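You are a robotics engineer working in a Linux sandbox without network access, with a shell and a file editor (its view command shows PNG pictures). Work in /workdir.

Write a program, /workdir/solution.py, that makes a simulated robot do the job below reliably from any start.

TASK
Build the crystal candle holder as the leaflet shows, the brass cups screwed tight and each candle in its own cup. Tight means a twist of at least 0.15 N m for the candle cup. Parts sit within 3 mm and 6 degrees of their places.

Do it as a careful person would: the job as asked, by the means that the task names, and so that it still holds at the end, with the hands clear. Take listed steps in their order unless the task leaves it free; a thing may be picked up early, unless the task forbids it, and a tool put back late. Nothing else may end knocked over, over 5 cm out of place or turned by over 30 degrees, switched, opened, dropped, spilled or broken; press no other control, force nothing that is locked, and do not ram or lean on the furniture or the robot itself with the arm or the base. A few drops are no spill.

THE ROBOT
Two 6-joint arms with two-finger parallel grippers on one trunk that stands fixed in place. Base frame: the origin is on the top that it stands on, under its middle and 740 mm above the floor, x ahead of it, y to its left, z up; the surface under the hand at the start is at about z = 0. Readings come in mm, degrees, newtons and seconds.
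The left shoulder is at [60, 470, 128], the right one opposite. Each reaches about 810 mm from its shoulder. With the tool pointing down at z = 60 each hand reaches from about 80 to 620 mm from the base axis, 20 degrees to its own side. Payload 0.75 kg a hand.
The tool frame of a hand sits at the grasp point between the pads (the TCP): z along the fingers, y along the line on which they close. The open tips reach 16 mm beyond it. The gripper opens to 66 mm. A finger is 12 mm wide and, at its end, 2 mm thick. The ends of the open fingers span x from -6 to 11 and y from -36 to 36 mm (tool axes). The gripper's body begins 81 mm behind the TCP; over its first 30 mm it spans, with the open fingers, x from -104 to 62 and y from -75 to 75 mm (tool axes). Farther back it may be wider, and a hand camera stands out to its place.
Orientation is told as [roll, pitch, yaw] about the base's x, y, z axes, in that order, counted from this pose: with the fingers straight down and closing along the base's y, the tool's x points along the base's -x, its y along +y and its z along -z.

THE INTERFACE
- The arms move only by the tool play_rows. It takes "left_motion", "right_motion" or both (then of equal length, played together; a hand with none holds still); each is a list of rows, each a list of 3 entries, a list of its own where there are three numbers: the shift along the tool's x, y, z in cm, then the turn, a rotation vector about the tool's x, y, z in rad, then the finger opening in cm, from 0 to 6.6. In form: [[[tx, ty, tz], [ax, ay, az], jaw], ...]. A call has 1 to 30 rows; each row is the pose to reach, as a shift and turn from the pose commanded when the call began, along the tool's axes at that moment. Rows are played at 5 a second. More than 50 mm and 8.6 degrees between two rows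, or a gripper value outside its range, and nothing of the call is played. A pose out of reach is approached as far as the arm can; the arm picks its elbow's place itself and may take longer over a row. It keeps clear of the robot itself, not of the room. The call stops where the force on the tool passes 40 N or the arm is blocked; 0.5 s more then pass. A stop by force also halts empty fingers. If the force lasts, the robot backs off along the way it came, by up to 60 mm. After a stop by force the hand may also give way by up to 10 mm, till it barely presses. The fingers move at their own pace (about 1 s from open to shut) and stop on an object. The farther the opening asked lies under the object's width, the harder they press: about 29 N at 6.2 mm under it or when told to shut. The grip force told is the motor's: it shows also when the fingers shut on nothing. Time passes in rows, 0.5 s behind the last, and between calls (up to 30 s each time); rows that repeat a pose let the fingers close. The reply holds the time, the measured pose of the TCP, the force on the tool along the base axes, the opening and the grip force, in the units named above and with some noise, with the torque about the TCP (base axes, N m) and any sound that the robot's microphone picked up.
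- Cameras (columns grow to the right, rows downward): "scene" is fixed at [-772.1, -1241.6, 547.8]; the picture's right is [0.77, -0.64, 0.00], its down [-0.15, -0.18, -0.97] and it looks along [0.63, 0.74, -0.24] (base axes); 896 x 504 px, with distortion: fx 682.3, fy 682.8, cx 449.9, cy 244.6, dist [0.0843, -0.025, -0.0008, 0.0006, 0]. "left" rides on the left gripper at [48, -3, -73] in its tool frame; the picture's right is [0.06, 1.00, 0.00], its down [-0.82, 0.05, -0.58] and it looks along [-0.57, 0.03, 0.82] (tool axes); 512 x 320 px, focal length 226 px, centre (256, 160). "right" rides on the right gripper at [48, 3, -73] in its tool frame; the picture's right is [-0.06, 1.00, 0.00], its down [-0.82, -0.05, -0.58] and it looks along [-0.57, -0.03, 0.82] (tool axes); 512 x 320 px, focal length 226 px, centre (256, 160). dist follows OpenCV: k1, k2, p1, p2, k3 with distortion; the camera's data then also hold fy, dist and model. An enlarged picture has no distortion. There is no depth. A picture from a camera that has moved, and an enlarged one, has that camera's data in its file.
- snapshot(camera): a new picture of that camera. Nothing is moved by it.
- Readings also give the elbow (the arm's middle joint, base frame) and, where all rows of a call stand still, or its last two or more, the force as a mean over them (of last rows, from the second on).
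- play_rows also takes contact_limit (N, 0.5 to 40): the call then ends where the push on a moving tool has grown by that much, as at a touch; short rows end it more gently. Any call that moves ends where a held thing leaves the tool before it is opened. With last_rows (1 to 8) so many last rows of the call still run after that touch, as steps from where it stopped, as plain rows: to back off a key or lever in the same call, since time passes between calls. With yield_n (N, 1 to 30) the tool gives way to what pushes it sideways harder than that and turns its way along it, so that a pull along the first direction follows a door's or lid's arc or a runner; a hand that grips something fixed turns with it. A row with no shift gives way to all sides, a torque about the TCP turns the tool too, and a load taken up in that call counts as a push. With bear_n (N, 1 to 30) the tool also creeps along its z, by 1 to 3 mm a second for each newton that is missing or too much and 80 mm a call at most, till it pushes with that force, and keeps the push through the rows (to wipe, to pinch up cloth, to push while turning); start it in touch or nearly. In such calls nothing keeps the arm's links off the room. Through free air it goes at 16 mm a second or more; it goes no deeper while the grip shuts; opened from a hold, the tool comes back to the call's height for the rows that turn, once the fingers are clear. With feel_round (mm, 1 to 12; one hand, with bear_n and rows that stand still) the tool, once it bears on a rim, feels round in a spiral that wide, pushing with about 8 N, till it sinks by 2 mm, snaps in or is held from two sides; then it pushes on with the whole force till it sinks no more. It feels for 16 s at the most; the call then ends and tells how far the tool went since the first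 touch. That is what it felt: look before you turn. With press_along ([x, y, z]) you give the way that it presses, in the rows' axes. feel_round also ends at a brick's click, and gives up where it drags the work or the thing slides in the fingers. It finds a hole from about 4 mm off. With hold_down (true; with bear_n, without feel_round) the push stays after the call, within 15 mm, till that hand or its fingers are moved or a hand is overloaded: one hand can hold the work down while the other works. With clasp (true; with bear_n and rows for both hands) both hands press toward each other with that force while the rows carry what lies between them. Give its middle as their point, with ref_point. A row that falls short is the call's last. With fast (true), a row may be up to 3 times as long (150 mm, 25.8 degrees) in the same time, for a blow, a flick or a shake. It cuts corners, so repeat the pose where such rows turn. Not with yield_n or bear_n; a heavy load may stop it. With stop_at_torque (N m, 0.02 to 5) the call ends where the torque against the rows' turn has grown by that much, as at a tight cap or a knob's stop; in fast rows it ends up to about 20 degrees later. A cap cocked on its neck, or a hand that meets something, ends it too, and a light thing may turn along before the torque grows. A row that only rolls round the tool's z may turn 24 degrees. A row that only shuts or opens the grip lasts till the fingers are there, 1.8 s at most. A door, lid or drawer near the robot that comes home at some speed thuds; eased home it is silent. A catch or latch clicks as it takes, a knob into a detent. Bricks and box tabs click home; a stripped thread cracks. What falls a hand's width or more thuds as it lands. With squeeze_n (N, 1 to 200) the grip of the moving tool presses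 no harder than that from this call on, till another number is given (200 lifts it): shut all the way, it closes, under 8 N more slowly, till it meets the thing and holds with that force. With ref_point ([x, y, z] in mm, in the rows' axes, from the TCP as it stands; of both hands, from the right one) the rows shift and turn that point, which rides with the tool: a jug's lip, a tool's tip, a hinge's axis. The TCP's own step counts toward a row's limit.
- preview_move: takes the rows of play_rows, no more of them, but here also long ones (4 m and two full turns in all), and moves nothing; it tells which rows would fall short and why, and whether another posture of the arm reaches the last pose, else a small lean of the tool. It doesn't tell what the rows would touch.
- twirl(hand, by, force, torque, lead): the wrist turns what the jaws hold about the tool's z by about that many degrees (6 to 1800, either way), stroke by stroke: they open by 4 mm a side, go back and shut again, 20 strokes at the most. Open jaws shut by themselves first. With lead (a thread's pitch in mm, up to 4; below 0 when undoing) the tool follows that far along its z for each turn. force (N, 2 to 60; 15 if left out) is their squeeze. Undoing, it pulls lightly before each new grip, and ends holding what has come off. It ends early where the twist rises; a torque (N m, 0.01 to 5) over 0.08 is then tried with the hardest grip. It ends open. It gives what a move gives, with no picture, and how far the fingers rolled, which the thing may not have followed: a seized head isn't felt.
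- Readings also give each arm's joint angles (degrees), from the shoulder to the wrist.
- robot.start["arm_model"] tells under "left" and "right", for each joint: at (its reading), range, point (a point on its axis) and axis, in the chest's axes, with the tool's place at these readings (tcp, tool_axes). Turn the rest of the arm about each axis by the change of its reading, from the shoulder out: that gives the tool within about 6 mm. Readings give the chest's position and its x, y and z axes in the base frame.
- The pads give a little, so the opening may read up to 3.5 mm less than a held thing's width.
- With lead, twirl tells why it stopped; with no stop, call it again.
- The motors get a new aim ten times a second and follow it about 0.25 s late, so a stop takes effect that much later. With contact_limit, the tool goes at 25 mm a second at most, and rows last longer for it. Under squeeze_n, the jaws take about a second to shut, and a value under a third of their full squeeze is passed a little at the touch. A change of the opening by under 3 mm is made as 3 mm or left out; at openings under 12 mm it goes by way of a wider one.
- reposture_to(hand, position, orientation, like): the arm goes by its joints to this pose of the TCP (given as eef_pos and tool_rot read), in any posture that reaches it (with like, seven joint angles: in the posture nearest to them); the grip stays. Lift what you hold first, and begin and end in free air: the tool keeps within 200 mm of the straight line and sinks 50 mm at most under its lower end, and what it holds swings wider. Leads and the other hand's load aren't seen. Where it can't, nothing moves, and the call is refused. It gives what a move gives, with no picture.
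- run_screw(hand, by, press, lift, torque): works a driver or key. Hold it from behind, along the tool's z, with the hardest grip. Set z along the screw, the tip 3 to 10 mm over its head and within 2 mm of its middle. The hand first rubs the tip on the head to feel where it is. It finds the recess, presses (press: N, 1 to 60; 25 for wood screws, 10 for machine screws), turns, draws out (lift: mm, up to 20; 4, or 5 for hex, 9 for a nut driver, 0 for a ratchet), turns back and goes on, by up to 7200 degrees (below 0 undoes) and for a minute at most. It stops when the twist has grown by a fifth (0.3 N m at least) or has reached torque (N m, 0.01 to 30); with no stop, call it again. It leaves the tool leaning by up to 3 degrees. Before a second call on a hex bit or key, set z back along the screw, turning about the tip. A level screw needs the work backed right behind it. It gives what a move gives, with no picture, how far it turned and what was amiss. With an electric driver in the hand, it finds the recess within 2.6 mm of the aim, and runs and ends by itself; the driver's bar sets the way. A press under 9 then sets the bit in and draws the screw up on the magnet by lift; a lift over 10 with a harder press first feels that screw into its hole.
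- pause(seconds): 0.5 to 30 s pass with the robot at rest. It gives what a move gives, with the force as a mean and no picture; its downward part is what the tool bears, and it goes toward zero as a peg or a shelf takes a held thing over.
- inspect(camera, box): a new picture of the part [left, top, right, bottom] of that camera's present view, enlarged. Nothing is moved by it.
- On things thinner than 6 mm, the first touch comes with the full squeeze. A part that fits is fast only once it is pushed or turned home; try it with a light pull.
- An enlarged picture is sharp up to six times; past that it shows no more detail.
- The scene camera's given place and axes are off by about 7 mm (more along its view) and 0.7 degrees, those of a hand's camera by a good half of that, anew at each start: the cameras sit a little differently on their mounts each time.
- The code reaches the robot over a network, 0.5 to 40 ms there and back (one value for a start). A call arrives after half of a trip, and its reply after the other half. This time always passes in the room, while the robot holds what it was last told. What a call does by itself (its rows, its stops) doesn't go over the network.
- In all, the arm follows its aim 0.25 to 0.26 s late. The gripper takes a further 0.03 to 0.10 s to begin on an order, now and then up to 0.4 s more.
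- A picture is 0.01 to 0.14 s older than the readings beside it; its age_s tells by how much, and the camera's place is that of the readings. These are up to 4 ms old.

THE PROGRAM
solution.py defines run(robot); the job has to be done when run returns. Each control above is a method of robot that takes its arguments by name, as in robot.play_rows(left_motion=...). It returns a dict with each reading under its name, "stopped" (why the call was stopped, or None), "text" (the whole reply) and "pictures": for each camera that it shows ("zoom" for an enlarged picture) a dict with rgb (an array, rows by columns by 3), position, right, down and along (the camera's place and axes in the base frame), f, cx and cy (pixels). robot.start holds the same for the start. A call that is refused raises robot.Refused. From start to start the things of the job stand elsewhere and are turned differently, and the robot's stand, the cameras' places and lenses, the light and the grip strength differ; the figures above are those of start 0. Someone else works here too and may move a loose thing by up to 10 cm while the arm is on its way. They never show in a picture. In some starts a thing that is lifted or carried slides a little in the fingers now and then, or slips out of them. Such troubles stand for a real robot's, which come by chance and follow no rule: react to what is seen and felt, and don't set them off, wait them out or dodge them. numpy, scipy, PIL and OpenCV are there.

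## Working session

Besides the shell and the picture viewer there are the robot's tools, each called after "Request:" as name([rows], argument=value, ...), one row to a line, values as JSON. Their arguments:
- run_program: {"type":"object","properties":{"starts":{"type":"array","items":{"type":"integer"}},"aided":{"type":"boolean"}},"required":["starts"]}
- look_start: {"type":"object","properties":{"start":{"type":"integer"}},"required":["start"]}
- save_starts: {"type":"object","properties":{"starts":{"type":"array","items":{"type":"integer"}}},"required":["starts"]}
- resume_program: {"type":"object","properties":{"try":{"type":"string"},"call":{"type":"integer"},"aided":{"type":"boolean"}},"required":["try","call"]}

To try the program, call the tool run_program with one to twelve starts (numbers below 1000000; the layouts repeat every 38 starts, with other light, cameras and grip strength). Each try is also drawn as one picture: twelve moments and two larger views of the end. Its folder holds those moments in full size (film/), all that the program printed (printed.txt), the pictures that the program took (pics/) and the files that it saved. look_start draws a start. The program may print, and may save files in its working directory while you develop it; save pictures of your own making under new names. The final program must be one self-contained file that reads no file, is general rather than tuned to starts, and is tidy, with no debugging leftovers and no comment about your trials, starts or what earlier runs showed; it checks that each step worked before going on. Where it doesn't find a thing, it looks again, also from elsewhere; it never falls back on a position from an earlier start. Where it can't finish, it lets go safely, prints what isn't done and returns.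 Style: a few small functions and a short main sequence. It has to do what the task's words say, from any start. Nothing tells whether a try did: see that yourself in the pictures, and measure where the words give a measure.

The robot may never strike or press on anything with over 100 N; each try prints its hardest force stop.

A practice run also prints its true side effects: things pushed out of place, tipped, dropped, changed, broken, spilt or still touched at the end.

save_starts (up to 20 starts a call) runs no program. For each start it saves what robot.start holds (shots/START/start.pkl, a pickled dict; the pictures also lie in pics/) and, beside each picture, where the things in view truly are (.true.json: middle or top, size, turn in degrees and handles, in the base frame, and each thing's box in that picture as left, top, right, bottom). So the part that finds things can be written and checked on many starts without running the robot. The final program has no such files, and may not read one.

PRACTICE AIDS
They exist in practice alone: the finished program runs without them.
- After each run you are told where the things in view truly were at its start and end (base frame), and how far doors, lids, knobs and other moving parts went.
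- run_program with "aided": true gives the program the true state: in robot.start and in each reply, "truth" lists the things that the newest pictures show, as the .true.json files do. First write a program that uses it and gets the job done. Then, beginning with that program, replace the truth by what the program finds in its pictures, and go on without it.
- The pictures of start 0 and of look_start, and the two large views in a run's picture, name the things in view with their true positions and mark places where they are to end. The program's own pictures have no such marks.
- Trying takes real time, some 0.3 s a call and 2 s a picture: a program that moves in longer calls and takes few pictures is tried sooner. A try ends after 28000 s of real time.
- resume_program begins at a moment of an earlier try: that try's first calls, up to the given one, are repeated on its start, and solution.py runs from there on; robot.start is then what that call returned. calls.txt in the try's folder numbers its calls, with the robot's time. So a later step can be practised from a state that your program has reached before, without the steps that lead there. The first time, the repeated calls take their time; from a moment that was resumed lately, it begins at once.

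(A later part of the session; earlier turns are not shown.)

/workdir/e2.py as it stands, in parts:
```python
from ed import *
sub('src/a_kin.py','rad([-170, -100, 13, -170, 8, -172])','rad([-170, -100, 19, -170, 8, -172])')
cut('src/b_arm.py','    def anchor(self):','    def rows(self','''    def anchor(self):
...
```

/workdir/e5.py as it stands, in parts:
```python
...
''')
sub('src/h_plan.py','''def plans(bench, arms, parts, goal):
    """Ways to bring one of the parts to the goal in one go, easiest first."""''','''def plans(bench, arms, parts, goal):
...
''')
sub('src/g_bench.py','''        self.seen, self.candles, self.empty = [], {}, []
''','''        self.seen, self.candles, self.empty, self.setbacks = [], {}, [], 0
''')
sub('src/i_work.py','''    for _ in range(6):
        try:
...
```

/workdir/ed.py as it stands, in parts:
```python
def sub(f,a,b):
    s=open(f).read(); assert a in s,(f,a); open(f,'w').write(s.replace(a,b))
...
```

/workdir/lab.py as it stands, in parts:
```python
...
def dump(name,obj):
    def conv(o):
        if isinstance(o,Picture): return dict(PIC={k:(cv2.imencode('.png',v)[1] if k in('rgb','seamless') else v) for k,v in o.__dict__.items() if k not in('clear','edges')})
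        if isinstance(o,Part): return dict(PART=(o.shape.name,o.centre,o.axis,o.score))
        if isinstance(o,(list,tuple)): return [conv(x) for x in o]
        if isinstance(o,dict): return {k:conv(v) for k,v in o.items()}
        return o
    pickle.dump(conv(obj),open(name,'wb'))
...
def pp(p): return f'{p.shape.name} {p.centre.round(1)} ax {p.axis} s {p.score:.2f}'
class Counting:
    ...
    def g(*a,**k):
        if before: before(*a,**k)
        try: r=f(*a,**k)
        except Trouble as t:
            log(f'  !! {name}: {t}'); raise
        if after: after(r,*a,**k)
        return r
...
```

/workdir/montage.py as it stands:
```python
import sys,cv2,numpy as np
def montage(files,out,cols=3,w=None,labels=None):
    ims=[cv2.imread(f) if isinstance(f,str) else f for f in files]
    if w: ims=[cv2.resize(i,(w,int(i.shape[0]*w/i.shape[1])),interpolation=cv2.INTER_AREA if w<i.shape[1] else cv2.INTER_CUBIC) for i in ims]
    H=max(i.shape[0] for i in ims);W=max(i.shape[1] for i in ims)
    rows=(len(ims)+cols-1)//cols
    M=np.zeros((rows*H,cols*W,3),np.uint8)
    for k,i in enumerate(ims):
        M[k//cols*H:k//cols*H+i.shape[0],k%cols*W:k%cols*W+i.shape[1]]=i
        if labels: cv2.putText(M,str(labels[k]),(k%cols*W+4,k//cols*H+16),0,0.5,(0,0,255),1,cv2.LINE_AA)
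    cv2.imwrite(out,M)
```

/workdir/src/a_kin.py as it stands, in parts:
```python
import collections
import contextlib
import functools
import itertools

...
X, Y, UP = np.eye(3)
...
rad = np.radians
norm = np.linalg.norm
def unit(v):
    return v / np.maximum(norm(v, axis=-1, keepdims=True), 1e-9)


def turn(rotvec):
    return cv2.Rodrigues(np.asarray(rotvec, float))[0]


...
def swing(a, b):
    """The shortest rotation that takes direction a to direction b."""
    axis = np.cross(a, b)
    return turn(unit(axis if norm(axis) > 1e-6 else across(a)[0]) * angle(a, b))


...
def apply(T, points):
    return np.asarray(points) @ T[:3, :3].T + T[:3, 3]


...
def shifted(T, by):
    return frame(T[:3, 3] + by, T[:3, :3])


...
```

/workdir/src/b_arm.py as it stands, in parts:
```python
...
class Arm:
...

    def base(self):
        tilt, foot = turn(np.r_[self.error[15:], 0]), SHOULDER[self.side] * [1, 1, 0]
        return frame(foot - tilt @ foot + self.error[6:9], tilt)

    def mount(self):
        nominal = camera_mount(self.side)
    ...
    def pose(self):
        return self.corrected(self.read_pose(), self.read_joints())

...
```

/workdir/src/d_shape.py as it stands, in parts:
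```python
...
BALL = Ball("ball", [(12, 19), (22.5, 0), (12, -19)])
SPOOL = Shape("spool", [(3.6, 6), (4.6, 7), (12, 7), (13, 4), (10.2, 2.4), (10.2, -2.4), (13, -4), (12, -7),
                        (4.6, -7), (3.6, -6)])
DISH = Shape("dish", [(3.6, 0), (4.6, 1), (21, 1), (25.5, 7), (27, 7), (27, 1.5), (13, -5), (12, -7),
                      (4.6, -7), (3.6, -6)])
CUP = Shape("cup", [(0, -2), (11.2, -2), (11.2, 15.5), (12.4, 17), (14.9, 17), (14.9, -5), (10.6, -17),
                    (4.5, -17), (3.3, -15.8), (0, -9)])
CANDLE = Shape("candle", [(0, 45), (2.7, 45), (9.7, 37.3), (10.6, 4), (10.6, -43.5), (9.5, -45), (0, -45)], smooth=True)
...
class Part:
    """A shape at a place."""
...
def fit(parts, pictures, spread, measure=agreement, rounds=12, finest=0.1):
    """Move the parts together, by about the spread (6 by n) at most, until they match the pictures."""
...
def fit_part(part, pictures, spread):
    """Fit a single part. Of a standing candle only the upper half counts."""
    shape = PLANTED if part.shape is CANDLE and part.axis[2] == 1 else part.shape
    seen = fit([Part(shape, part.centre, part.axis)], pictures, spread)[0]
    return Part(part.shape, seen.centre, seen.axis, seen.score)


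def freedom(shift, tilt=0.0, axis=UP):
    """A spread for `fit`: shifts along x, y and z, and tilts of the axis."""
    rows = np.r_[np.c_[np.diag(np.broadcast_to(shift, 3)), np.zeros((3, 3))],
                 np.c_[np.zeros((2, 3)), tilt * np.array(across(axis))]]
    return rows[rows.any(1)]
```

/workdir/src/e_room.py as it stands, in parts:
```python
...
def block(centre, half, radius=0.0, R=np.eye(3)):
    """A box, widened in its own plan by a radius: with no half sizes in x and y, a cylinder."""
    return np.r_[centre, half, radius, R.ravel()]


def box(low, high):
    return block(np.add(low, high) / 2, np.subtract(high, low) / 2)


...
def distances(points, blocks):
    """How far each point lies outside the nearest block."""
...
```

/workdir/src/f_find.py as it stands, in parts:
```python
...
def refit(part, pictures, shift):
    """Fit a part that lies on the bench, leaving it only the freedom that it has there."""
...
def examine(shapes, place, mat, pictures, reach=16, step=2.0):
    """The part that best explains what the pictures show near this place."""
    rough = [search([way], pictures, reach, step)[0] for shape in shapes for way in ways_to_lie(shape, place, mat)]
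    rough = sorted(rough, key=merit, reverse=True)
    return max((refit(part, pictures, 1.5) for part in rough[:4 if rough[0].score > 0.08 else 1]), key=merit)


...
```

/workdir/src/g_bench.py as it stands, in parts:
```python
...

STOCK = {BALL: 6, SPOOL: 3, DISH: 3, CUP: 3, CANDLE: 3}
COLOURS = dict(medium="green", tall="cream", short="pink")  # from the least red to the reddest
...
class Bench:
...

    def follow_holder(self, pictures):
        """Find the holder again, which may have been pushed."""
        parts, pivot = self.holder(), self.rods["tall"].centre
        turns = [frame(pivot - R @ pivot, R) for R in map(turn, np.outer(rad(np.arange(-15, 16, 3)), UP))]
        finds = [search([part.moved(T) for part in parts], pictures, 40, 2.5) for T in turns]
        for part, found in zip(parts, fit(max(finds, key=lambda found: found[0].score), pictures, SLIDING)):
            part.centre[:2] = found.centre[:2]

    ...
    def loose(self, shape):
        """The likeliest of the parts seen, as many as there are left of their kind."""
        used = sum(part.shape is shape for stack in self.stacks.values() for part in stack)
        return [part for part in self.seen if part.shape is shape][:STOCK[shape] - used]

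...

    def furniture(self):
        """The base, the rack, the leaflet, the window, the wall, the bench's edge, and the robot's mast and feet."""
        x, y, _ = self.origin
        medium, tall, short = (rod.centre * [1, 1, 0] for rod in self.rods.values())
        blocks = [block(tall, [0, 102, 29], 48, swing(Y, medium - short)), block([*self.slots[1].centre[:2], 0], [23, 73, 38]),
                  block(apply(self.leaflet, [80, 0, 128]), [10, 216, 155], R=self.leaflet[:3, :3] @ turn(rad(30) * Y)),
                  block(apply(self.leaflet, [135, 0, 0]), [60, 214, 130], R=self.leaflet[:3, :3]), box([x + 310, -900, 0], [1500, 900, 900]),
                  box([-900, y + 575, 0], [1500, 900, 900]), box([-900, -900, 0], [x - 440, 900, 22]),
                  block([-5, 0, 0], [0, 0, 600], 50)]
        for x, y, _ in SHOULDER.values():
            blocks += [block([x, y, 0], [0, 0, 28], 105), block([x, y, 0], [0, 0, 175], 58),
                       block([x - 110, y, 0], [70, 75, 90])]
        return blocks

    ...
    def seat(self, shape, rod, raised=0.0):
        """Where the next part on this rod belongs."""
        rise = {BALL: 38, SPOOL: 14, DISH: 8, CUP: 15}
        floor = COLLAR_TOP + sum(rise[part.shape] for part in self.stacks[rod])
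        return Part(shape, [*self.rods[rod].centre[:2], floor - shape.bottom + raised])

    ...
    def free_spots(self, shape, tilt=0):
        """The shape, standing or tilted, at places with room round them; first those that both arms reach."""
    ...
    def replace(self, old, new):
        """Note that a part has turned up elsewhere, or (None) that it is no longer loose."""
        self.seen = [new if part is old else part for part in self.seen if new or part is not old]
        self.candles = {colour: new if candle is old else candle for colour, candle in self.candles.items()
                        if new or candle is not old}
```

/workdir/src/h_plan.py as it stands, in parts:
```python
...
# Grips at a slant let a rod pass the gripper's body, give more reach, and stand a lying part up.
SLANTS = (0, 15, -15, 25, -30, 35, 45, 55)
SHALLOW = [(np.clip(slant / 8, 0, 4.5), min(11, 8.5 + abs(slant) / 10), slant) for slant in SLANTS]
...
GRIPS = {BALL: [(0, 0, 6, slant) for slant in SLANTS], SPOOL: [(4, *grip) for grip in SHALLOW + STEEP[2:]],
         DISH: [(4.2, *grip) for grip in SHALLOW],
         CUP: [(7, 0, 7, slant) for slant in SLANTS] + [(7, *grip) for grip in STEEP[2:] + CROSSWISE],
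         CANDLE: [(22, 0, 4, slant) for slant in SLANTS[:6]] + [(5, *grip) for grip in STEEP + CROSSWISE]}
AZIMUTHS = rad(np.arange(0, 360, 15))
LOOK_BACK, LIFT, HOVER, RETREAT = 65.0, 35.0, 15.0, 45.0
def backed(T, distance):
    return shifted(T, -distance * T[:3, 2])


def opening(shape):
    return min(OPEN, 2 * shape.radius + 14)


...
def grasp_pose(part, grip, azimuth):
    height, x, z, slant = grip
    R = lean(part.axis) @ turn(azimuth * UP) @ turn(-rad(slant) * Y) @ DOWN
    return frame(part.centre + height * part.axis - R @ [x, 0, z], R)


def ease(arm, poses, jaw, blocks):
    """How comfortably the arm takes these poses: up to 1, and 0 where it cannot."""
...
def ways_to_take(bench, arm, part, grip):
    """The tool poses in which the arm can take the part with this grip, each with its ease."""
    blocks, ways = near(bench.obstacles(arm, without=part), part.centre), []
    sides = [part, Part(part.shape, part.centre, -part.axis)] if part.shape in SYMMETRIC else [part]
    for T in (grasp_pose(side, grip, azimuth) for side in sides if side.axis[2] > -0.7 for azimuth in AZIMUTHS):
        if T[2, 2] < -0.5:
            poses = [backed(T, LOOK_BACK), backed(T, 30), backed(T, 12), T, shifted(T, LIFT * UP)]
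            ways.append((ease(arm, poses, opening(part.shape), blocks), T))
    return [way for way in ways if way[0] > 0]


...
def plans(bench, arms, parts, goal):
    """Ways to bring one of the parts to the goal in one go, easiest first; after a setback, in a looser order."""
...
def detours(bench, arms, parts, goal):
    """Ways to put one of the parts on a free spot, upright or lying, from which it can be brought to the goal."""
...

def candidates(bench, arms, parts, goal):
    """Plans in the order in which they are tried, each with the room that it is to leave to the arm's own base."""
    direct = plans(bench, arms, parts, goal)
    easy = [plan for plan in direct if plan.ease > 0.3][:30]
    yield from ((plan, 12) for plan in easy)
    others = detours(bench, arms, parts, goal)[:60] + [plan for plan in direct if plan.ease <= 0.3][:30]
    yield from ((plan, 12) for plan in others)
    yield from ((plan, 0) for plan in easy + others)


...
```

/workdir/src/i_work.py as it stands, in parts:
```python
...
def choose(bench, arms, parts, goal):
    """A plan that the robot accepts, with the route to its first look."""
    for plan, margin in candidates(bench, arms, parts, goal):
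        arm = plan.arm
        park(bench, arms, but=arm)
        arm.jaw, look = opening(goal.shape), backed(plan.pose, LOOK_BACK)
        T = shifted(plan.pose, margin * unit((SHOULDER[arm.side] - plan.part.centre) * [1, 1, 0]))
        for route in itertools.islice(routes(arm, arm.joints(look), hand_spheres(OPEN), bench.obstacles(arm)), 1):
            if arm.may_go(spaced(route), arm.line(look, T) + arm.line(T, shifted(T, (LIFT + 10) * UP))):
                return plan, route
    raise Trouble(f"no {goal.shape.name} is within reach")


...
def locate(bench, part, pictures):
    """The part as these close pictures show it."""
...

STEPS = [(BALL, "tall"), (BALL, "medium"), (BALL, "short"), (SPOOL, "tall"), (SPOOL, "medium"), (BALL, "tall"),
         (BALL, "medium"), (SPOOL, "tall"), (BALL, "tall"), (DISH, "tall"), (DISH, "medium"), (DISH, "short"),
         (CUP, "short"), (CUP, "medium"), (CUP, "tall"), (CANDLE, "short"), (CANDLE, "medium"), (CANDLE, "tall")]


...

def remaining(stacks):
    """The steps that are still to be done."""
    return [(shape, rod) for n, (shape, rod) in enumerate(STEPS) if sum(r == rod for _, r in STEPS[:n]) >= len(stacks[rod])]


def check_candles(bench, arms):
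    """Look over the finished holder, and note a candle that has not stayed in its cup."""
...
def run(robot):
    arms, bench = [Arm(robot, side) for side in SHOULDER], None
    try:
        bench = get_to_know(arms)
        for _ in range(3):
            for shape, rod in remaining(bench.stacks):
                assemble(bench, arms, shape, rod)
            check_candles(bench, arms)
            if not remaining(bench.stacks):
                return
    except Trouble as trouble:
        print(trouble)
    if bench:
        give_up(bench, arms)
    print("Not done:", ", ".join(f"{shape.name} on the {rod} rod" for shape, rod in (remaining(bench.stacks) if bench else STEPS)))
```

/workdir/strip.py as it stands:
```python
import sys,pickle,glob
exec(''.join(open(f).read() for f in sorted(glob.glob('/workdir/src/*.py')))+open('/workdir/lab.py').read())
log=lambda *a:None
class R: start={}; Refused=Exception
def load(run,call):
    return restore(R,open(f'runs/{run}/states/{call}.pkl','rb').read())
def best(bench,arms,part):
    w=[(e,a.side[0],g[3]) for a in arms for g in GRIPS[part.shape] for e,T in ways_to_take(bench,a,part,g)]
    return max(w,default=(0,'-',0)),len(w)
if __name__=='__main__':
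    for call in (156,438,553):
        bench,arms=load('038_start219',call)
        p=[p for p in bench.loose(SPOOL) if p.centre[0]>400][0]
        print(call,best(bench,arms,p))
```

```bash
cd /workdir && cat ed.py && python - <<'EOF'
from ed import *
sub('src/a_kin.py','import contextlib\n','import contextlib\nimport copy\n')
sub('src/h_plan.py','SLANTS = (0, 15, -15, 25, -30, 35, 45, 55)','SLANTS = (0, 8, -8, 15, -15, 25, -30, 35, 45, 55)')
sub('src/h_plan.py','for slant in SLANTS[:6]]','for slant in SLANTS[:-2]]')
sub('src/h_plan.py','''    for T in (grasp_pose(side, grip, azimuth) for side in sides if side.axis[2] > -0.7 for azimuth in AZIMUTHS):
        if T[2, 2] < -0.5:
            poses = [backed(T, LOOK_BACK), backed(T, 30), backed(T, 12), T, shifted(T, LIFT * UP)]
            ways.append((ease(arm, poses, opening(part.shape), blocks), T))
    return [way for way in ways if way[0] > 0]
''','''    for side, azimuth in itertools.product((side for side in sides if side.axis[2] > -0.7), AZIMUTHS):
        poses = [grasp_pose(side, grip, azimuth + nudge) for nudge in rad([0, -5, 5])]
        ways.append(max(((rating(T), T) for T in poses), key=lambda way: way[0]))
    return [way for way in ways if way[0] > 0]
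''')
sub('src/h_plan.py','''    """The tool poses in which the arm can take the part with this grip, each with its ease."""
''','''    """The tool poses in which the arm can take the part with this grip, each with its ease."""
    def rating(T):
        poses = [backed(T, LOOK_BACK), backed(T, 30), backed(T, 12), T, shifted(T, LIFT * UP)]
        return ease(arm, poses, opening(part.shape), blocks) if T[2, 2] < -0.5 else 0.0

''')
sub('src/h_plan.py','''def candidates(bench, arms, parts, goal):
    """Plans in the order in which they are tried, each with the room that it is to leave to the arm's own base."""
''','''def rescues(bench, arms):
    """Ways to move a part away from the holder in good time, where the growing stacks would shut it in."""
    built = bench.built()
    for part in (part for shape in STOCK for part in bench.loose(shape)):
        if distances(part.centre, [bench.base()]) < 65:
            grips = itertools.product(arms, GRIPS[part.shape])
            later = max((way[0] for arm, grip in grips for way in ways_to_take(built, arm, part, grip)), default=0)
            for spot in bench.free_spots(part.shape)[:1] if later < 0.4 else ():
                yield from (plan for plan in detours(bench, arms, [part], spot)[:30] if plan.ease > later)


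def candidates(bench, arms, parts, goal):
    """Plans in the order in which they are tried, each with the room that it is to leave to the arm's own base."""
    yield from ((plan, 12) for plan in rescues(bench, arms))
''')
sub('src/i_work.py','opening(goal.shape), backed(plan.pose, LOOK_BACK)','opening(plan.part.shape), backed(plan.pose, LOOK_BACK)')
steps='''STEPS = [(BALL, "tall"), (BALL, "medium"), (BALL, "short"), (SPOOL, "tall"), (SPOOL, "medium"), (BALL, "tall"),
         (BALL, "medium"), (SPOOL, "tall"), (BALL, "tall"), (DISH, "tall"), (DISH, "medium"), (DISH, "short"),
         (CUP, "short"), (CUP, "medium"), (CUP, "tall"), (CANDLE, "short"), (CANDLE, "medium"), (CANDLE, "tall")]
'''
sub('src/i_work.py',steps+'\n\n','')
sub('src/g_bench.py','STOCK = {',steps+'STOCK = {')
sub('src/i_work.py','''def remaining(stacks):
    """The steps that are still to be done."""
    return [(shape, rod) for n, (shape, rod) in enumerate(STEPS) if sum(r == rod for _, r in STEPS[:n]) >= len(stacks[rod])]


''','')
s=open('src/i_work.py').read().replace('remaining(bench.stacks)','bench.remaining()'); open('src/i_work.py','w').write(s)
sub('src/g_bench.py','''    def follow_holder(self''','''    def remaining(self):
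        """The steps that are still to be done."""
        return [(shape, rod) for n, (shape, rod) in enumerate(STEPS)
                if sum(earlier == rod for _, earlier in STEPS[:n]) >= len(self.stacks[rod])]

    def built(self):
        """The bench as it will be when only the candles are left to do."""
        later = copy.copy(self)
        later.stacks = {rod: list(stack) for rod, stack in self.stacks.items()}
        for shape, rod in self.remaining():
            if shape is not CANDLE:
                later.stacks[rod].append(later.seat(shape, rod))
        return later

    def follow_holder(self''')
sub('src/g_bench.py','''    def furniture(self):''','''    def base(self):
        medium, tall, short = (rod.centre * [1, 1, 0] for rod in self.rods.values())
        return block(tall, [0, 102, 29], 48, swing(Y, medium - short))

    def furniture(self):''')
sub('src/g_bench.py','''        medium, tall, short = (rod.centre * [1, 1, 0] for rod in self.rods.values())
        blocks = [block(tall, [0, 102, 29], 48, swing(Y, medium - short)), block([*self.slots[1].centre[:2], 0], [23, 73, 38]),
                  block(apply(self.leaflet, [80, 0, 128]), [10, 216, 155], R=self.leaflet[:3, :3] @ turn(rad(30) * Y)),
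                  block(apply(self.leaflet, [135, 0, 0]), [60, 214, 130], R=self.leaflet[:3, :3]), box([x + 310, -900, 0], [1500, 900, 900]),
                  box([-900, y + 575, 0], [1500, 900, 900]), box([-900, -900, 0], [x - 440, 900, 22]),
                  block([-5, 0, 0], [0, 0, 600], 50)]
''','''        blocks = [self.base(), block([*self.slots[1].centre[:2], 0], [23, 73, 38]),
                  block(apply(self.leaflet, [80, 0, 128]), [10, 216, 155], R=self.leaflet[:3, :3] @ turn(rad(30) * Y)),
                  block(apply(self.leaflet, [135, 0, 0]), [60, 214, 130], R=self.leaflet[:3, :3]),
                  box([x + 310, -900, 0], [1500, 900, 900]), box([-900, y + 575, 0], [1500, 900, 900]),
                  box([-900, -900, 0], [x - 440, 900, 22]), block([-5, 0, 0], [0, 0, 600], 50)]
''')
EOF
cat > t5.py <<'EOF'
exec(open('strip.py').read().split("if __name__")[0])
for call in (156,553):
    bench,arms=load('038_start219',call); t=time.time()
    for plan in itertools.islice(rescues(bench,arms),3): print(call,round(plan.ease,2),plan.arm.side,pp(plan.part),plan.pose[:3,2],plan.goal.centre)
    print(time.time()-t); t=time.time()
    sh=BALL if call==156 else SPOOL
    P=plans(bench,arms,bench.loose(sh),bench.seat(sh,'tall')); print(len(P),[round(p.ease,2) for p in P[:3]],time.time()-t)
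EOF
python t5.py; cat resume.py one.py
```

```text
def sub(f,a,b):
    s=open(f).read(); assert a in s,(f,a); open(f,'w').write(s.replace(a,b))
def cut(f,a,b,new):
    s=open(f).read(); i=s.index(a); j=s.index(b,i) if b else len(s); open(f,'w').write(s[:i]+new+s[j:])
156 0.36 left spool [421.9  68.5  16.2] ax [0. 0. 1.] s 0.48 [ 0.  0. -1.] [140.  70.   7.]
156 0.36 left spool [421.9  68.5  16.2] ax [0. 0. 1.] s 0.48 [ 0.  0. -1.] [220. 180.  16.]
156 0.36 left spool [421.9  68.5  16.2] ax [0. 0. 1.] s 0.48 [ 0.  0. -1.] [220.  60.  16.]
68.38947105407715
42 [np.float64(0.67), np.float64(0.67), np.float64(0.67)] 1.5317091941833496
553 0.25 left spool [422.   68.6  16.1] ax [0. 0. 1.] s 0.49 [ 0.  0. -1.] [220.  90.  16.]
553 0.25 left spool [422.   68.6  16.1] ax [0. 0. 1.] s 0.49 [ 0.  0. -1.] [110. 110.   7.]
553 0.25 left spool [422.   68.6  16.1] ax [0. 0. 1.] s 0.49 [ 0.  0. -1.] [ 70. 140.   7.]
69.91172289848328
2 [np.float64(0.32), np.float64(0.29)] 2.7743470668792725
def run(robot):
    bench,arms=restore(robot,STATE)
    for step in remaining(bench.stacks):
        assemble(bench,arms,*step)
    check_candles(bench,arms); print(remaining(bench.stacks))
def run(robot):
    bench,arms=restore(robot,STATE)
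    for step in remaining(bench.stacks)[:1]:
        assemble(bench,arms,*step)
```

```bash
cd /workdir && sed -i 's/remaining(bench.stacks)/bench.remaining()/g' resume.py one.py && grep -v '^    ' runs/038_start223/log.txt | cut -c1-130 | grep -B14 -A22 'no ball is within' | grep -v 'stock \(dish\|cup\|green\|cream\|pink\)' | head -60; echo; grep -B12 -A1 'missed the ball' runs/038_start220/log.txt | cut -c1-200 | head -20; echo; grep -B10 -A3 'out of reach' runs/037_start218/log.txt | cut -c1-330 | head -20
```

```text
  plan 0.99 left ball [ 69.  267.2  19. ] ax [0. 0. 1.] s 0.16 slant 15 -> [397.9 173.2 113.5]
  locate ball [ 69.9 265.5  18.8] ax [0. 0. 1.] s 0.30 moved [ 0.89 -1.69 -0.22]
  locate ball [ 70.  265.2  18.4] ax [0. 0. 1.] s 0.27 moved [ 0.12 -0.25 -0.38]
  in hand ball [1.  0.1 4.2] ax [-0.03  0.01 -1.  ] s 0.43 moved [ 0.75  0.13 -1.22] [  0.77 -12.67  -0.19] world ball [400.1 172.
  in hand ball [1.1 0.1 4.2] ax [-0.03 -0.   -1.  ] s 0.36 moved [ 0.11  0.   -0.  ] [-0.79 -0.24  0.02] world ball [395.  173.1 1
FEEL
  seat ball [398.2 171.9 114.5] ax [-0.05 -0.04  1.  ] s 0.50 off [ 0.23 -1.32  0.99]
STEP spool tall call 580 real 516
  plan 0.66 left spool [117.2 -10.9   6.7] ax [0. 0. 1.] s 0.41 slant 15 -> [398.1  73.2 139.5]
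  locate spool [116.8 -12.    7.3] ax [0. 0. 1.] s 0.58 moved [-0.44 -1.11  0.55]
  locate spool [116.8 -12.    7. ] ax [0. 0. 1.] s 0.53 moved [-0.02 -0.04 -0.22]
  in hand spool [-0.1 -0.1 13.5] ax [ 0.27  0.02 -0.96] s 0.47 moved [ 0.73 -0.13  0.  ] [ 0.69 -0.73  0.18] world spool [397.2  7
  seat spool [397.9  72.9 139.8] ax [ 0.01 -0.04  1.  ] s 0.47 off [-0.13 -0.28  0.26]
STEP ball tall call 610 real 542
  !! choose: no ball is within reach
  !! choose: no ball is within reach
RECOVER
  holder [array([398.05, 173.43, 149.74]), array([397.94,  73.43, 201.74]), array([397.83, -26.57,  97.74])]
  seat ball [398.7  70.5 166.2] ax [ 0.03 -0.09  1.  ] s 0.11 off [ 0.76 -2.88  0.71]
  stock ball [181.2 366.1  18.7] ax [0. 0. 1.] s 0.15
  plan 0.85 left ball [181.2 366.1  18.7] ax [0. 0. 1.] s 0.15 slant 30 -> [397.9  73.4 165.5]
  locate ball [181.2 366.3  17.9] ax [0. 0. 1.] s 0.36 moved [-0.01  0.17 -0.82]
  locate ball [181.8 366.1  17.8] ax [0. 0. 1.] s 0.34 moved [ 0.57 -0.15 -0.06]
  in hand ball [0.5 0.3 5.1] ax [ 0.55 -0.   -0.84] s 0.55 moved [ 0.27  0.32 -1.62] [-0.15 -3.26 -0.09] world ball [396.8  75.4 2
  seat ball [397.2  73.4 166. ] ax [-0.01  0.02  1.  ] s 0.54 off [-0.7  -0.05  0.49]
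STEP dish tall call 840 real 760
  plan 0.72 right dish [ 315.8 -208.    16. ] ax [0. 0. 1.] s 0.43 slant 45 -> [397.9  73.4 191.5]
  locate dish [ 316.2 -207.9   16.4] ax [0. 0. 1.] s 0.49 moved [0.34 0.05 0.32]
  locate dish [ 316.3 -208.1   16.3] ax [0. 0. 1.] s 0.45 moved [ 0.13 -0.17 -0.05]

    #312 t319 r pause {'seconds': 0.5} r0 p[ 347.8 -470.5  318.3] q[ -0. -15.  88.  -0. 101.  -0.] F[-0.8 -0.3  0.2] M[ 0.04 -0.03 -0.01] w66.0 
    #313 t320 r reposture_to  r0 p[ 347.3 -470.5  318.4] q[ -0. -15.  88.  -0. 102.  -0.] F[-1.2 -0.3 -0.9] M[-0.01 -0.04 -0.03] w66.0 
  plan 0.91 left ball [254.1 217.9  31.3] ax [1.   0.   0.06] s 0.21 slant 125 -> [301.1  25.4 113.5]
    #315 t322 l play_rows  r5 p[210.4 217.6  87.8] q[-83.  -7. 137.  46.  58.  68.] F[ 1.8 -2.4 -0.4] M[0.07 0.03 0.02] w59.2 
          err [ 0.7 -0.2  1. ] trim [-0.05  0.1  -0.   -0.09  0.02  0.17]
  locate ball [250.2 216.3  31.2] ax [ 0.98 -0.    0.2 ] s 0.21 moved [-3.89 -1.58 -0.09]
    #317 t324 l play_rows  r3 p[226.9 216.1  52.8] q[-84.   2. 140.  61.  56.  51.] F[ 0.6 -0.4  1.5] M[0.02 0.04 0.01] w59.2 
          err [-0.6 -0.2  0.4] trim [ 0.01  0.1   0.09  0.19 -0.06 -0.11]
  locate ball [250.2 216.1  31.1] ax [ 0.98 -0.    0.2 ] s 0.18 moved [-0.01 -0.2  -0.15]
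    #319 t325 l play_rows  r4 p[245.4 216.   35.8] q[-80.   6. 140.  67.  52.  48.] F[-0.1 -0.7  1.8] M[ 0.03 -0.01  0.07] w59.2 
          err [-0.4 -0.1  0.6] trim [ 0.16  0.12  0.   -0.03 -0.17 -0.03]
    #320 t327 l play_rows {'squeeze_n': 200} r1 p[246.1 216.7  35.1] q[-79.   6. 140.  66.  52.  48.] F[ 0.1 -0.7 -0.1] M[ 0.03 -0.02  0.  ] w0.0 
  !! take: the left hand has missed the ball
RECOVER

    #410 t304 l reposture_to  r0 p[348.3 473.2 312.1] q[  0. -15.  90.  -0. 100.   0.] F[-0.9  0.9 -1.3] M[-0.04 -0.03  0.02] w58.5 
    #411 t305 r pause {'seconds': 0.5} r0 p[ 350.5 -474.5  315.9] q[ -0. -15.  90.   0. 100.  -0.] F[-0.1 -0.5 -0.8] M[ 0.01 -0.04  0.02] w65.9 
    #412 t306 r reposture_to  r0 p[ 350.5 -474.4  315.9] q[ -0. -15.  90.   0. 100.  -0.] F[ 0.1  0.8 -1.1] M[ 0.02 -0.03  0.04] w65.9 
  plan 0.96 left ball [242.9 452.1  19.4] ax [0. 0. 1.] s 0.25 slant 25 -> [403.7 -24.4  61.5]
    #414 t311 l play_rows  r16 p[243.8 482.2  85.2] q[ 30. -20. 143. -25.  71. 131.] F[2.7 1.1 0.5] M[ 0.02  0.05 -0.07] w58.5 
          err [0.9 0.1 1.5] trim [ 0.1   0.23  0.07 -0.02  0.01  0.15]
  locate ball [242.3 451.3  18.2] ax [0. 0. 1.] s 0.34 moved [-0.58 -0.73 -1.2 ]
    #416 t312 l play_rows  r3 p[243.1 464.8  45.8] q[ 25. -15. 149. -29.  60. 133.] F[0.5 0.6 1.3] M[0.03 0.02 0.02] w58.5 
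          err [ 0.8  0.3 -0.5] trim [0.02 0.02 0.1  0.06 0.09 0.02]
  locate ball [242.5 451.1  17.9] ax [0. 0. 1.] s 0.33 moved [ 0.16 -0.22 -0.3 ]
    #418 t314 l play_rows  r4 p[241.5 456.8  29. ] q[ 24. -12. 151. -31.  55. 134.] F[1.  1.1 1.6] M[-0.01  0.08  0.02] w58.5 ["left hand out of reach, approached as far as the arm can: row 4 (row 4: the arm would meet the robot's body; short by 6.0 mm and 0.0 degrees)"]
    #419 t315 l pause {'seconds': 0.5} r0 p[241.2 456.7  28.9] q[ 24. -12. 151. -31.  55. 134.] F[0.2 0.1 2.4] M[ 0.02  0.06 -0.02] w58.5 
    #420 t316 l reposture_to  r0 p[241.2 456.7  28.9] q[ 24. -12. 151. -31.  55. 134.] F[ 0.8  0.7 -0.3] M[-0.03  0.04 -0.01] w58.5 
  !! take: the left arm was stopped: out of reach
RECOVER
    #421 t317 l pause {'seconds': 0.5} r0 p[241.2 456.7  28.9] q[ 24. -12. 151. -31.  55. 134.] F[ 0.8  1.2 -0.1] M[0.   0.01 0.03] w58.5 
    #422 t318 l reposture_to  r0 p[241.2 456.7  28.9] q[ 24. -12. 151. -31.  55. 134.] F[ 1.  -0.2  0.9] M[0.   0.05 0.02] w58.5 
```

```bash
cd /workdir && cat vl.py; ls runs/038_start220/looks | head -30 | tr '\n' ' '; grep -v '^    ' runs/038_start220/log.txt | grep 'stock ball\|plan\|STEP\|RECOVER' | cut -c1-130 | head -32
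```

```text
from dev import *
ims=[]
for f in sys.argv[1:]:
    D=load(f); p=D['pics'][-1]; part=D['part']; pics=D['pics']
    a=refit(part,pics,2); b=examine([part.shape],part.centre[:2],D['mat'],pics,reach=10,step=0.7)
    last=lambda s:agreement([s],pics[-1:],np.zeros((1,6)),0.1)[0]
    print(f[-16:],'refit',pp(a),'last %.2f'%last(a),'\n   examine',pp(b),'last %.2f'%last(b))
    ims+=[bgr(p),draw(p,[max(a,b,key=merit)],fing=True)]
cv2.imwrite('v/m.png',np.vstack([np.hstack([cv2.resize(i,(640,400)) for i in ims[k:k+2]]) for k in range(0,len(ims),2)]))
0163_locate.pkl 0165_locate.pkl 0173_hand.pkl 0190_seat.pkl 0197_locate.pkl 0200_locate.pkl 0203_locate.pkl 0205_locate.pkl 0211_hand.pkl 0221_seat.pkl 0228_locate.pkl 0230_locate.pkl 0237_hand.pkl 0251_seat.pkl 0258_locate.pkl 0260_locate.pkl 0266_hand.pkl 0281_seat.pkl 0288_locate.pkl 0290_locate.pkl 0300_hand.pkl 0309_seat.pkl 0316_locate.pkl 0318_locate.pkl 0520_locate.pkl 0522_locate.pkl 0529_hand.pkl 0538_seat.pkl 0545_locate.pkl 0547_locate.pkl   stock ball [268.9 215.5  28.3] ax [0. 0. 1.] s 0.39
  stock ball [211.  126.5  28.2] ax [0. 0. 1.] s 0.38
  stock ball [132.3 304.4  27.8] ax [0. 0. 1.] s 0.30
  stock ball [376.6 309.3  27.8] ax [0. 0. 1.] s 0.30
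  stock ball [128.1 226.4  28.1] ax [0. 0. 1.] s 0.27
  stock ball [225.1 435.8  18.6] ax [0. 0. 1.] s 0.19
STEP ball tall call 156 real 159
  plan 0.66 left ball [376.6 309.3  27.8] ax [0. 0. 1.] s 0.30 slant 55 -> [301.1  25.4  61.5]
STEP ball medium call 190 real 204
  plan 0.89 left ball [268.9 215.5  28.3] ax [0. 0. 1.] s 0.39 slant 35 -> [301.  125.4  61.5]
  plan 0.94 left ball [258.1 215.   31.4] ax [-0.   -0.71  0.7 ] s 0.19 slant 35 -> [301.  125.4  61.5]
  plan 0.88 left ball [211.  126.5  28.2] ax [0. 0. 1.] s 0.38 slant 35 -> [301.  125.4  61.5]
STEP ball short call 221 real 256
  plan 0.94 left ball [128.1 226.4  28.1] ax [0. 0. 1.] s 0.27 slant 25 -> [301.2 -74.6  61.5]
STEP spool tall call 251 real 286
  plan 0.65 left spool [319.  300.3  16.2] ax [0. 0. 1.] s 0.49 slant 35 -> [301.1  25.4  87.5]
STEP spool medium call 281 real 318
  plan 0.66 left spool [56.3 69.7  7. ] ax [0. 0. 1.] s 0.42 slant 30 -> [301.  125.4  87.5]
STEP ball tall call 309 real 344
  plan 0.91 left ball [254.1 217.9  31.3] ax [1.   0.   0.06] s 0.21 slant 125 -> [301.1  25.4 113.5]
RECOVER
  stock ball [359.4 243.6  28.2] ax [0. 0. 1.] s 0.38
  stock ball [132.1 304.5  27.7] ax [0. 0. 1.] s 0.29
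  stock ball [225.7 434.9  19.5] ax [0. 0. 1.] s 0.19
  plan 0.72 left ball [359.4 243.6  28.2] ax [0. 0. 1.] s 0.38 slant 35 -> [301.3  25.2 113.5]
STEP ball medium call 538 real 479
  plan 0.99 left ball [132.1 304.5  27.7] ax [0. 0. 1.] s 0.29 slant 15 -> [301.4 125.2 113.5]
STEP spool tall call 562 real 517
  plan 0.68 right spool [ 110.2 -141.8    7.1] ax [0. 0. 1.] s 0.44 slant 15 -> [301.3  25.2 139.5]
STEP ball tall call 602 real 551
  plan 0.99 left ball [225.7 434.9  19.5] ax [0. 0. 1.] s 0.19 slant 15 -> [301.3  25.2 165.5]
STEP dish tall call 634 real 590
```

```bash
cd /workdir && L=runs/038_start220/looks; python vl.py $L/0197_locate.pkl $L/0200_locate.pkl $L/0318_locate.pkl
```

```text
/0197_locate.pkl refit ball [257.68 215.31  28.69] tilt 0.0 ax [0. 0. 1.] s 0.08 last 0.08 
   examine ball [258.1  214.96  31.37] tilt 45.5 ax [-0.   -0.71  0.7 ] s 0.19 last 0.19
/0200_locate.pkl refit ball [256.48 210.21  31.27] tilt 45.2 ax [-0.13 -0.7   0.71] s 0.13 last 0.13 
   examine ball [254.07 217.86  31.32] tilt 86.4 ax [1.   0.   0.06] s 0.21 last 0.21
/0318_locate.pkl refit ball [250.17 216.08  31.08] tilt 78.4 ax [ 0.98 -0.    0.2 ] s 0.18 last 0.17 
   examine ball [254.24 224.29  28.33] tilt 0.0 ax [0. 0. 1.] s 0.08 last 0.08
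```

View /workdir/v/m.png

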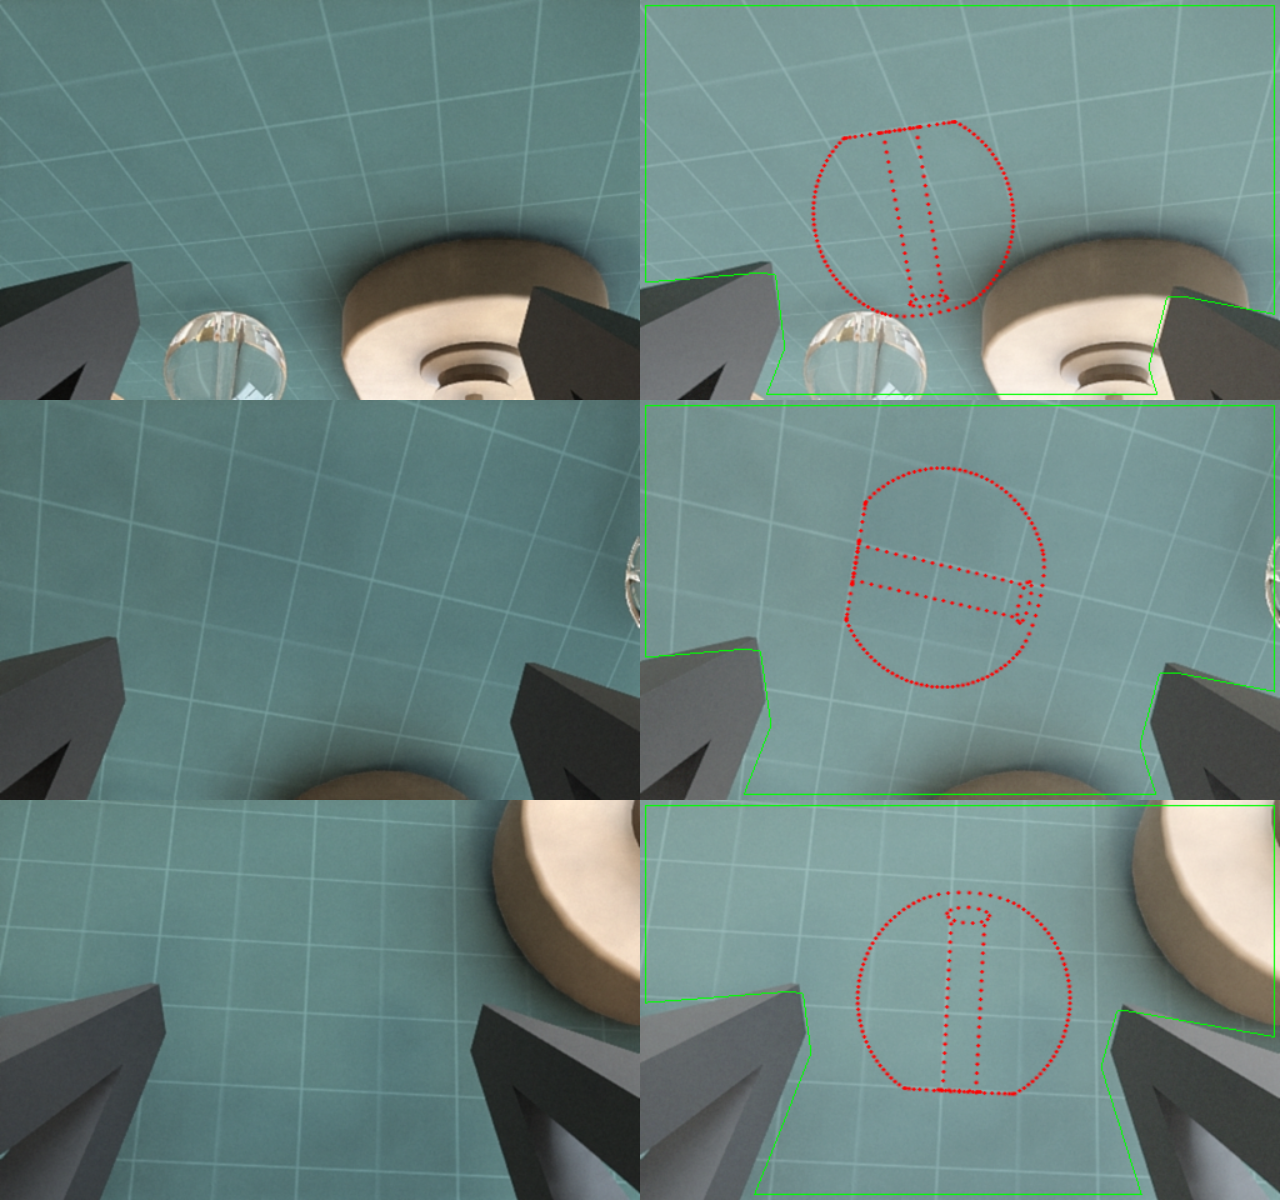

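```bash
cd /workdir && cat > t6.py <<'EOF'
from dev import *
class Globe(Shape):
    def edges(self, eye):
        near, a = self.radius / norm(eye), np.linspace(0, 2 * np.pi, 120, endpoint=False)[:, None]
        outward = np.cos(a) * Y + np.sin(a) * np.cross(unit(eye), Y)
        return np.c_[self.radius * (near * unit(eye) + np.sqrt(1 - near ** 2) * outward), np.cross(unit(eye), outward)]
G=Globe('globe',BALL.outline)
out=[]
for f in sorted(glob.glob('runs/03[5-8]_*/looks/*locate.pkl'))[int(sys.argv[1])::2]:
    raw=pickle.load(open(f,'rb'))
    if raw['part']['PART'][0]!='ball': continue
    D=load(f); pics=D['pics']; n,c,ax,sc=D['part']['PART'] if isinstance(D['part'],dict) else (0,D['part'].centre,D['part'].axis,0); part=Part(BALL,c,ax)
    seen=max(refit(part,pics,2),examine([BALL],part.centre[:2],D['mat'],pics,reach=10,step=0.7),key=merit)
    free=fit_part(seen,pics[-1:],freedom(1.5)); g=fit([Part(G,seen.centre)],pics[-1:],freedom(1.5))[0]
    out.append((f,len(pics),round(float(seen.axis[2]),2),round(float(free.score),2),round(float(g.score),2)))
pickle.dump(out,open(f'/tmp/b{sys.argv[1]}.pkl','wb'))
EOF
time (python t6.py 0 & python t6.py 1; wait); python - <<'EOF'
import pickle,numpy as np
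o=sorted(sum((pickle.load(open(f'/tmp/b{i}.pkl','rb')) for i in(0,1)),[]),key=lambda r:r[4])
print(len(o))
for r in o[:30]: print(r[0][5:].replace('/looks','').replace('_locate.pkl',''),*r[1:])
print('lying'); print([r[2:] for r in o[30:] if r[2]<0.9]); print(np.percentile([r[3] for r in o[20:]],[0,5,25,50]))
EOF
```

```text
333
038_start219/0194 1 0.03 0.1 0.03
038_start220/0200 1 0.06 0.21 0.08
036_start199/0224 1 0.65 0.12 0.08
038_start220/0316 1 0.2 0.21 0.08
036_start208/0188 1 0.55 0.08 0.09
036_start207/0754 1 1.0 0.08 0.1
035_start159/0187 1 1.0 0.09 0.1
038_start222/0163 1 1.0 0.1 0.1
037_start211/0330 1 1.0 0.12 0.11
038_start220/0318 2 0.2 0.21 0.13
036_start207/1976 1 -0.0 0.24 0.13
038_start220/0197 1 0.7 0.22 0.13
037_start217/1239 2 0.08 0.32 0.32
037_start217/1237 1 0.07 0.34 0.33
036_start199/0165 2 1.0 0.36 0.35
037_start217/0982 1 1.0 0.3 0.35
035_start164/0191 1 1.0 0.29 0.35
037_start213/0525 1 1.0 0.3 0.35
037_start213/0616 1 0.35 0.31 0.35
037_start213/0619 1 0.19 0.37 0.36
038_start220/0617 2 1.0 0.28 0.36
035_start159/0707 1 1.0 0.3 0.36
038_start220/0615 1 1.0 0.29 0.36
035_start164/0165 2 1.0 0.38 0.37
036_start205/0191 1 1.0 0.28 0.37
036_start210/0415 1 1.0 0.29 0.37
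037_start216/0222 1 1.0 0.3 0.37
037_start217/0992 1 0.53 0.31 0.37
038_start223/0222 1 1.0 0.31 0.37
036_start206/0545 2 1.0 0.28 0.37
lying
[(0.17, 0.39, 0.41), (0.66, 0.38, 0.43), (0.61, 0.37, 0.44), (0.52, 0.38, 0.47), (0.58, 0.44, 0.57)]
[0.28 0.3  0.36 0.43]
real	0m43.105s
user	1m5.852s
sys	0m9.310s
```

```bash
cd /workdir && cat > t6.py <<'EOF'
from dev import *
S={s.name:s for s in STOCK}
out=[]
for f in sorted(glob.glob('runs/03[3-8]_*/looks/*locate.pkl'))[int(sys.argv[1])::2]:
    D=load(f); pics=D['pics']; n,c,ax,sc=D['part']['PART']; part=Part(S[n],c,ax)
    seen=refit(part,pics,2)
    if part.shape is not CANDLE or part.axis[2] < 1: seen=max(seen,examine([part.shape],part.centre[:2],D['mat'],pics,reach=10,step=0.7),key=merit)
    plain=Part(BALL,seen.centre,unit(pics[-1].eye-seen.centre)) if n=='ball' else seen
    out.append((n,round(float(fit_part(plain,pics[-1:],freedom(1.5)).score),2),round(float(seen.axis[2]),1),f[5:].replace('/looks','').replace('_locate.pkl','').replace('start','')))
pickle.dump(out,open(f'/tmp/b{sys.argv[1]}.pkl','wb'))
EOF
time (python t6.py 0 & python t6.py 1; wait); python - <<'EOF'
import pickle,numpy as np
o=sorted(sum((pickle.load(open(f'/tmp/b{i}.pkl','rb')) for i in(0,1)),[]))
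for n in('ball','spool','dish','cup','candle'):
    r=[x for x in o if x[0]==n]; print(n,len(r),[x[1] for x in r[:24]],[x[1:] for x in r if .14<x[1]<.3][:6])
EOF
```

```text
ball 0 [] []
spool 0 [] []
dish 0 [] []
cup 0 [] []
candle 0 [] []Traceback (most recent call last):
  File "/workdir/t6.py", line 5, in <module>
    D=load(f); pics=D['pics']; n,c,ax,sc=D['part']['PART']; part=Part(S[n],c,ax)
                                         ~~~~~~~~~^^^^^^^^
TypeError: 'Part' object is not subscriptable
Traceback (most recent call last):
  File "/workdir/t6.py", line 5, in <module>
    D=load(f); pics=D['pics']; n,c,ax,sc=D['part']['PART']; part=Part(S[n],c,ax)
                                         ~~~~~~~~~^^^^^^^^
TypeError: 'Part' object is not subscriptable

real	0m0.362s
user	0m0.629s
sys	0m0.077s
```

```bash
cd /workdir && sed -i "s/n,c,ax,sc=D\['part'\]\['PART'\]; part=Part(S\[n\],c,ax)/part=D['part']; n=part.shape.name/" t6.py; time (python t6.py 0 & python t6.py 1; wait); python - <<'EOF'
import pickle,numpy as np
o=sorted(sum((pickle.load(open(f'/tmp/b{i}.pkl','rb')) for i in(0,1)),[]))
for n in('ball','spool','dish','cup','candle'):
    r=[x for x in o if x[0]==n]; print(n,len(r),[x[1] for x in r[:24]],[x[1:] for x in r if .14<x[1]<.3][:6])
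EOF
```

```text
ball 358 [0.03, 0.07, 0.08, 0.08, 0.08, 0.08, 0.08, 0.09, 0.11, 0.11, 0.12, 0.13, 0.26, 0.27, 0.28, 0.28, 0.28, 0.29, 0.29, 0.29, 0.29, 0.29, 0.3, 0.3] [(0.26, 0.1, '037_217/1239'), (0.27, 0.4, '037_213/0616'), (0.28, 0.1, '037_217/1237'), (0.28, 1.0, '033_119/0224'), (0.28, 1.0, '035_164/0191'), (0.29, 1.0, '035_159/0707')]
spool 168 [0.03, 0.08, 0.45, 0.46, 0.47, 0.47, 0.47, 0.48, 0.48, 0.48, 0.49, 0.49, 0.49, 0.49, 0.49, 0.5, 0.5, 0.5, 0.5, 0.5, 0.5, 0.51, 0.51, 0.51] []
dish 156 [0.05, 0.4, 0.4, 0.42, 0.43, 0.44, 0.45, 0.45, 0.45, 0.45, 0.46, 0.46, 0.46, 0.47, 0.47, 0.47, 0.47, 0.47, 0.48, 0.48, 0.49, 0.5, 0.5, 0.5] []
cup 167 [0.13, 0.14, 0.15, 0.31, 0.31, 0.46, 0.47, 0.47, 0.48, 0.48, 0.48, 0.48, 0.48, 0.49, 0.49, 0.49, 0.49, 0.49, 0.49, 0.49, 0.49, 0.49, 0.49, 0.49] [(0.15, 0.0, '035_153/1000')]
candle 132 [0.38, 0.45, 0.46, 0.46, 0.46, 0.47, 0.47, 0.47, 0.48, 0.49, 0.49, 0.49, 0.5, 0.5, 0.5, 0.5, 0.5, 0.5, 0.51, 0.51, 0.51, 0.51, 0.51, 0.52] []
real	1m52.817s
user	2m43.245s
sys	0m16.873s
```

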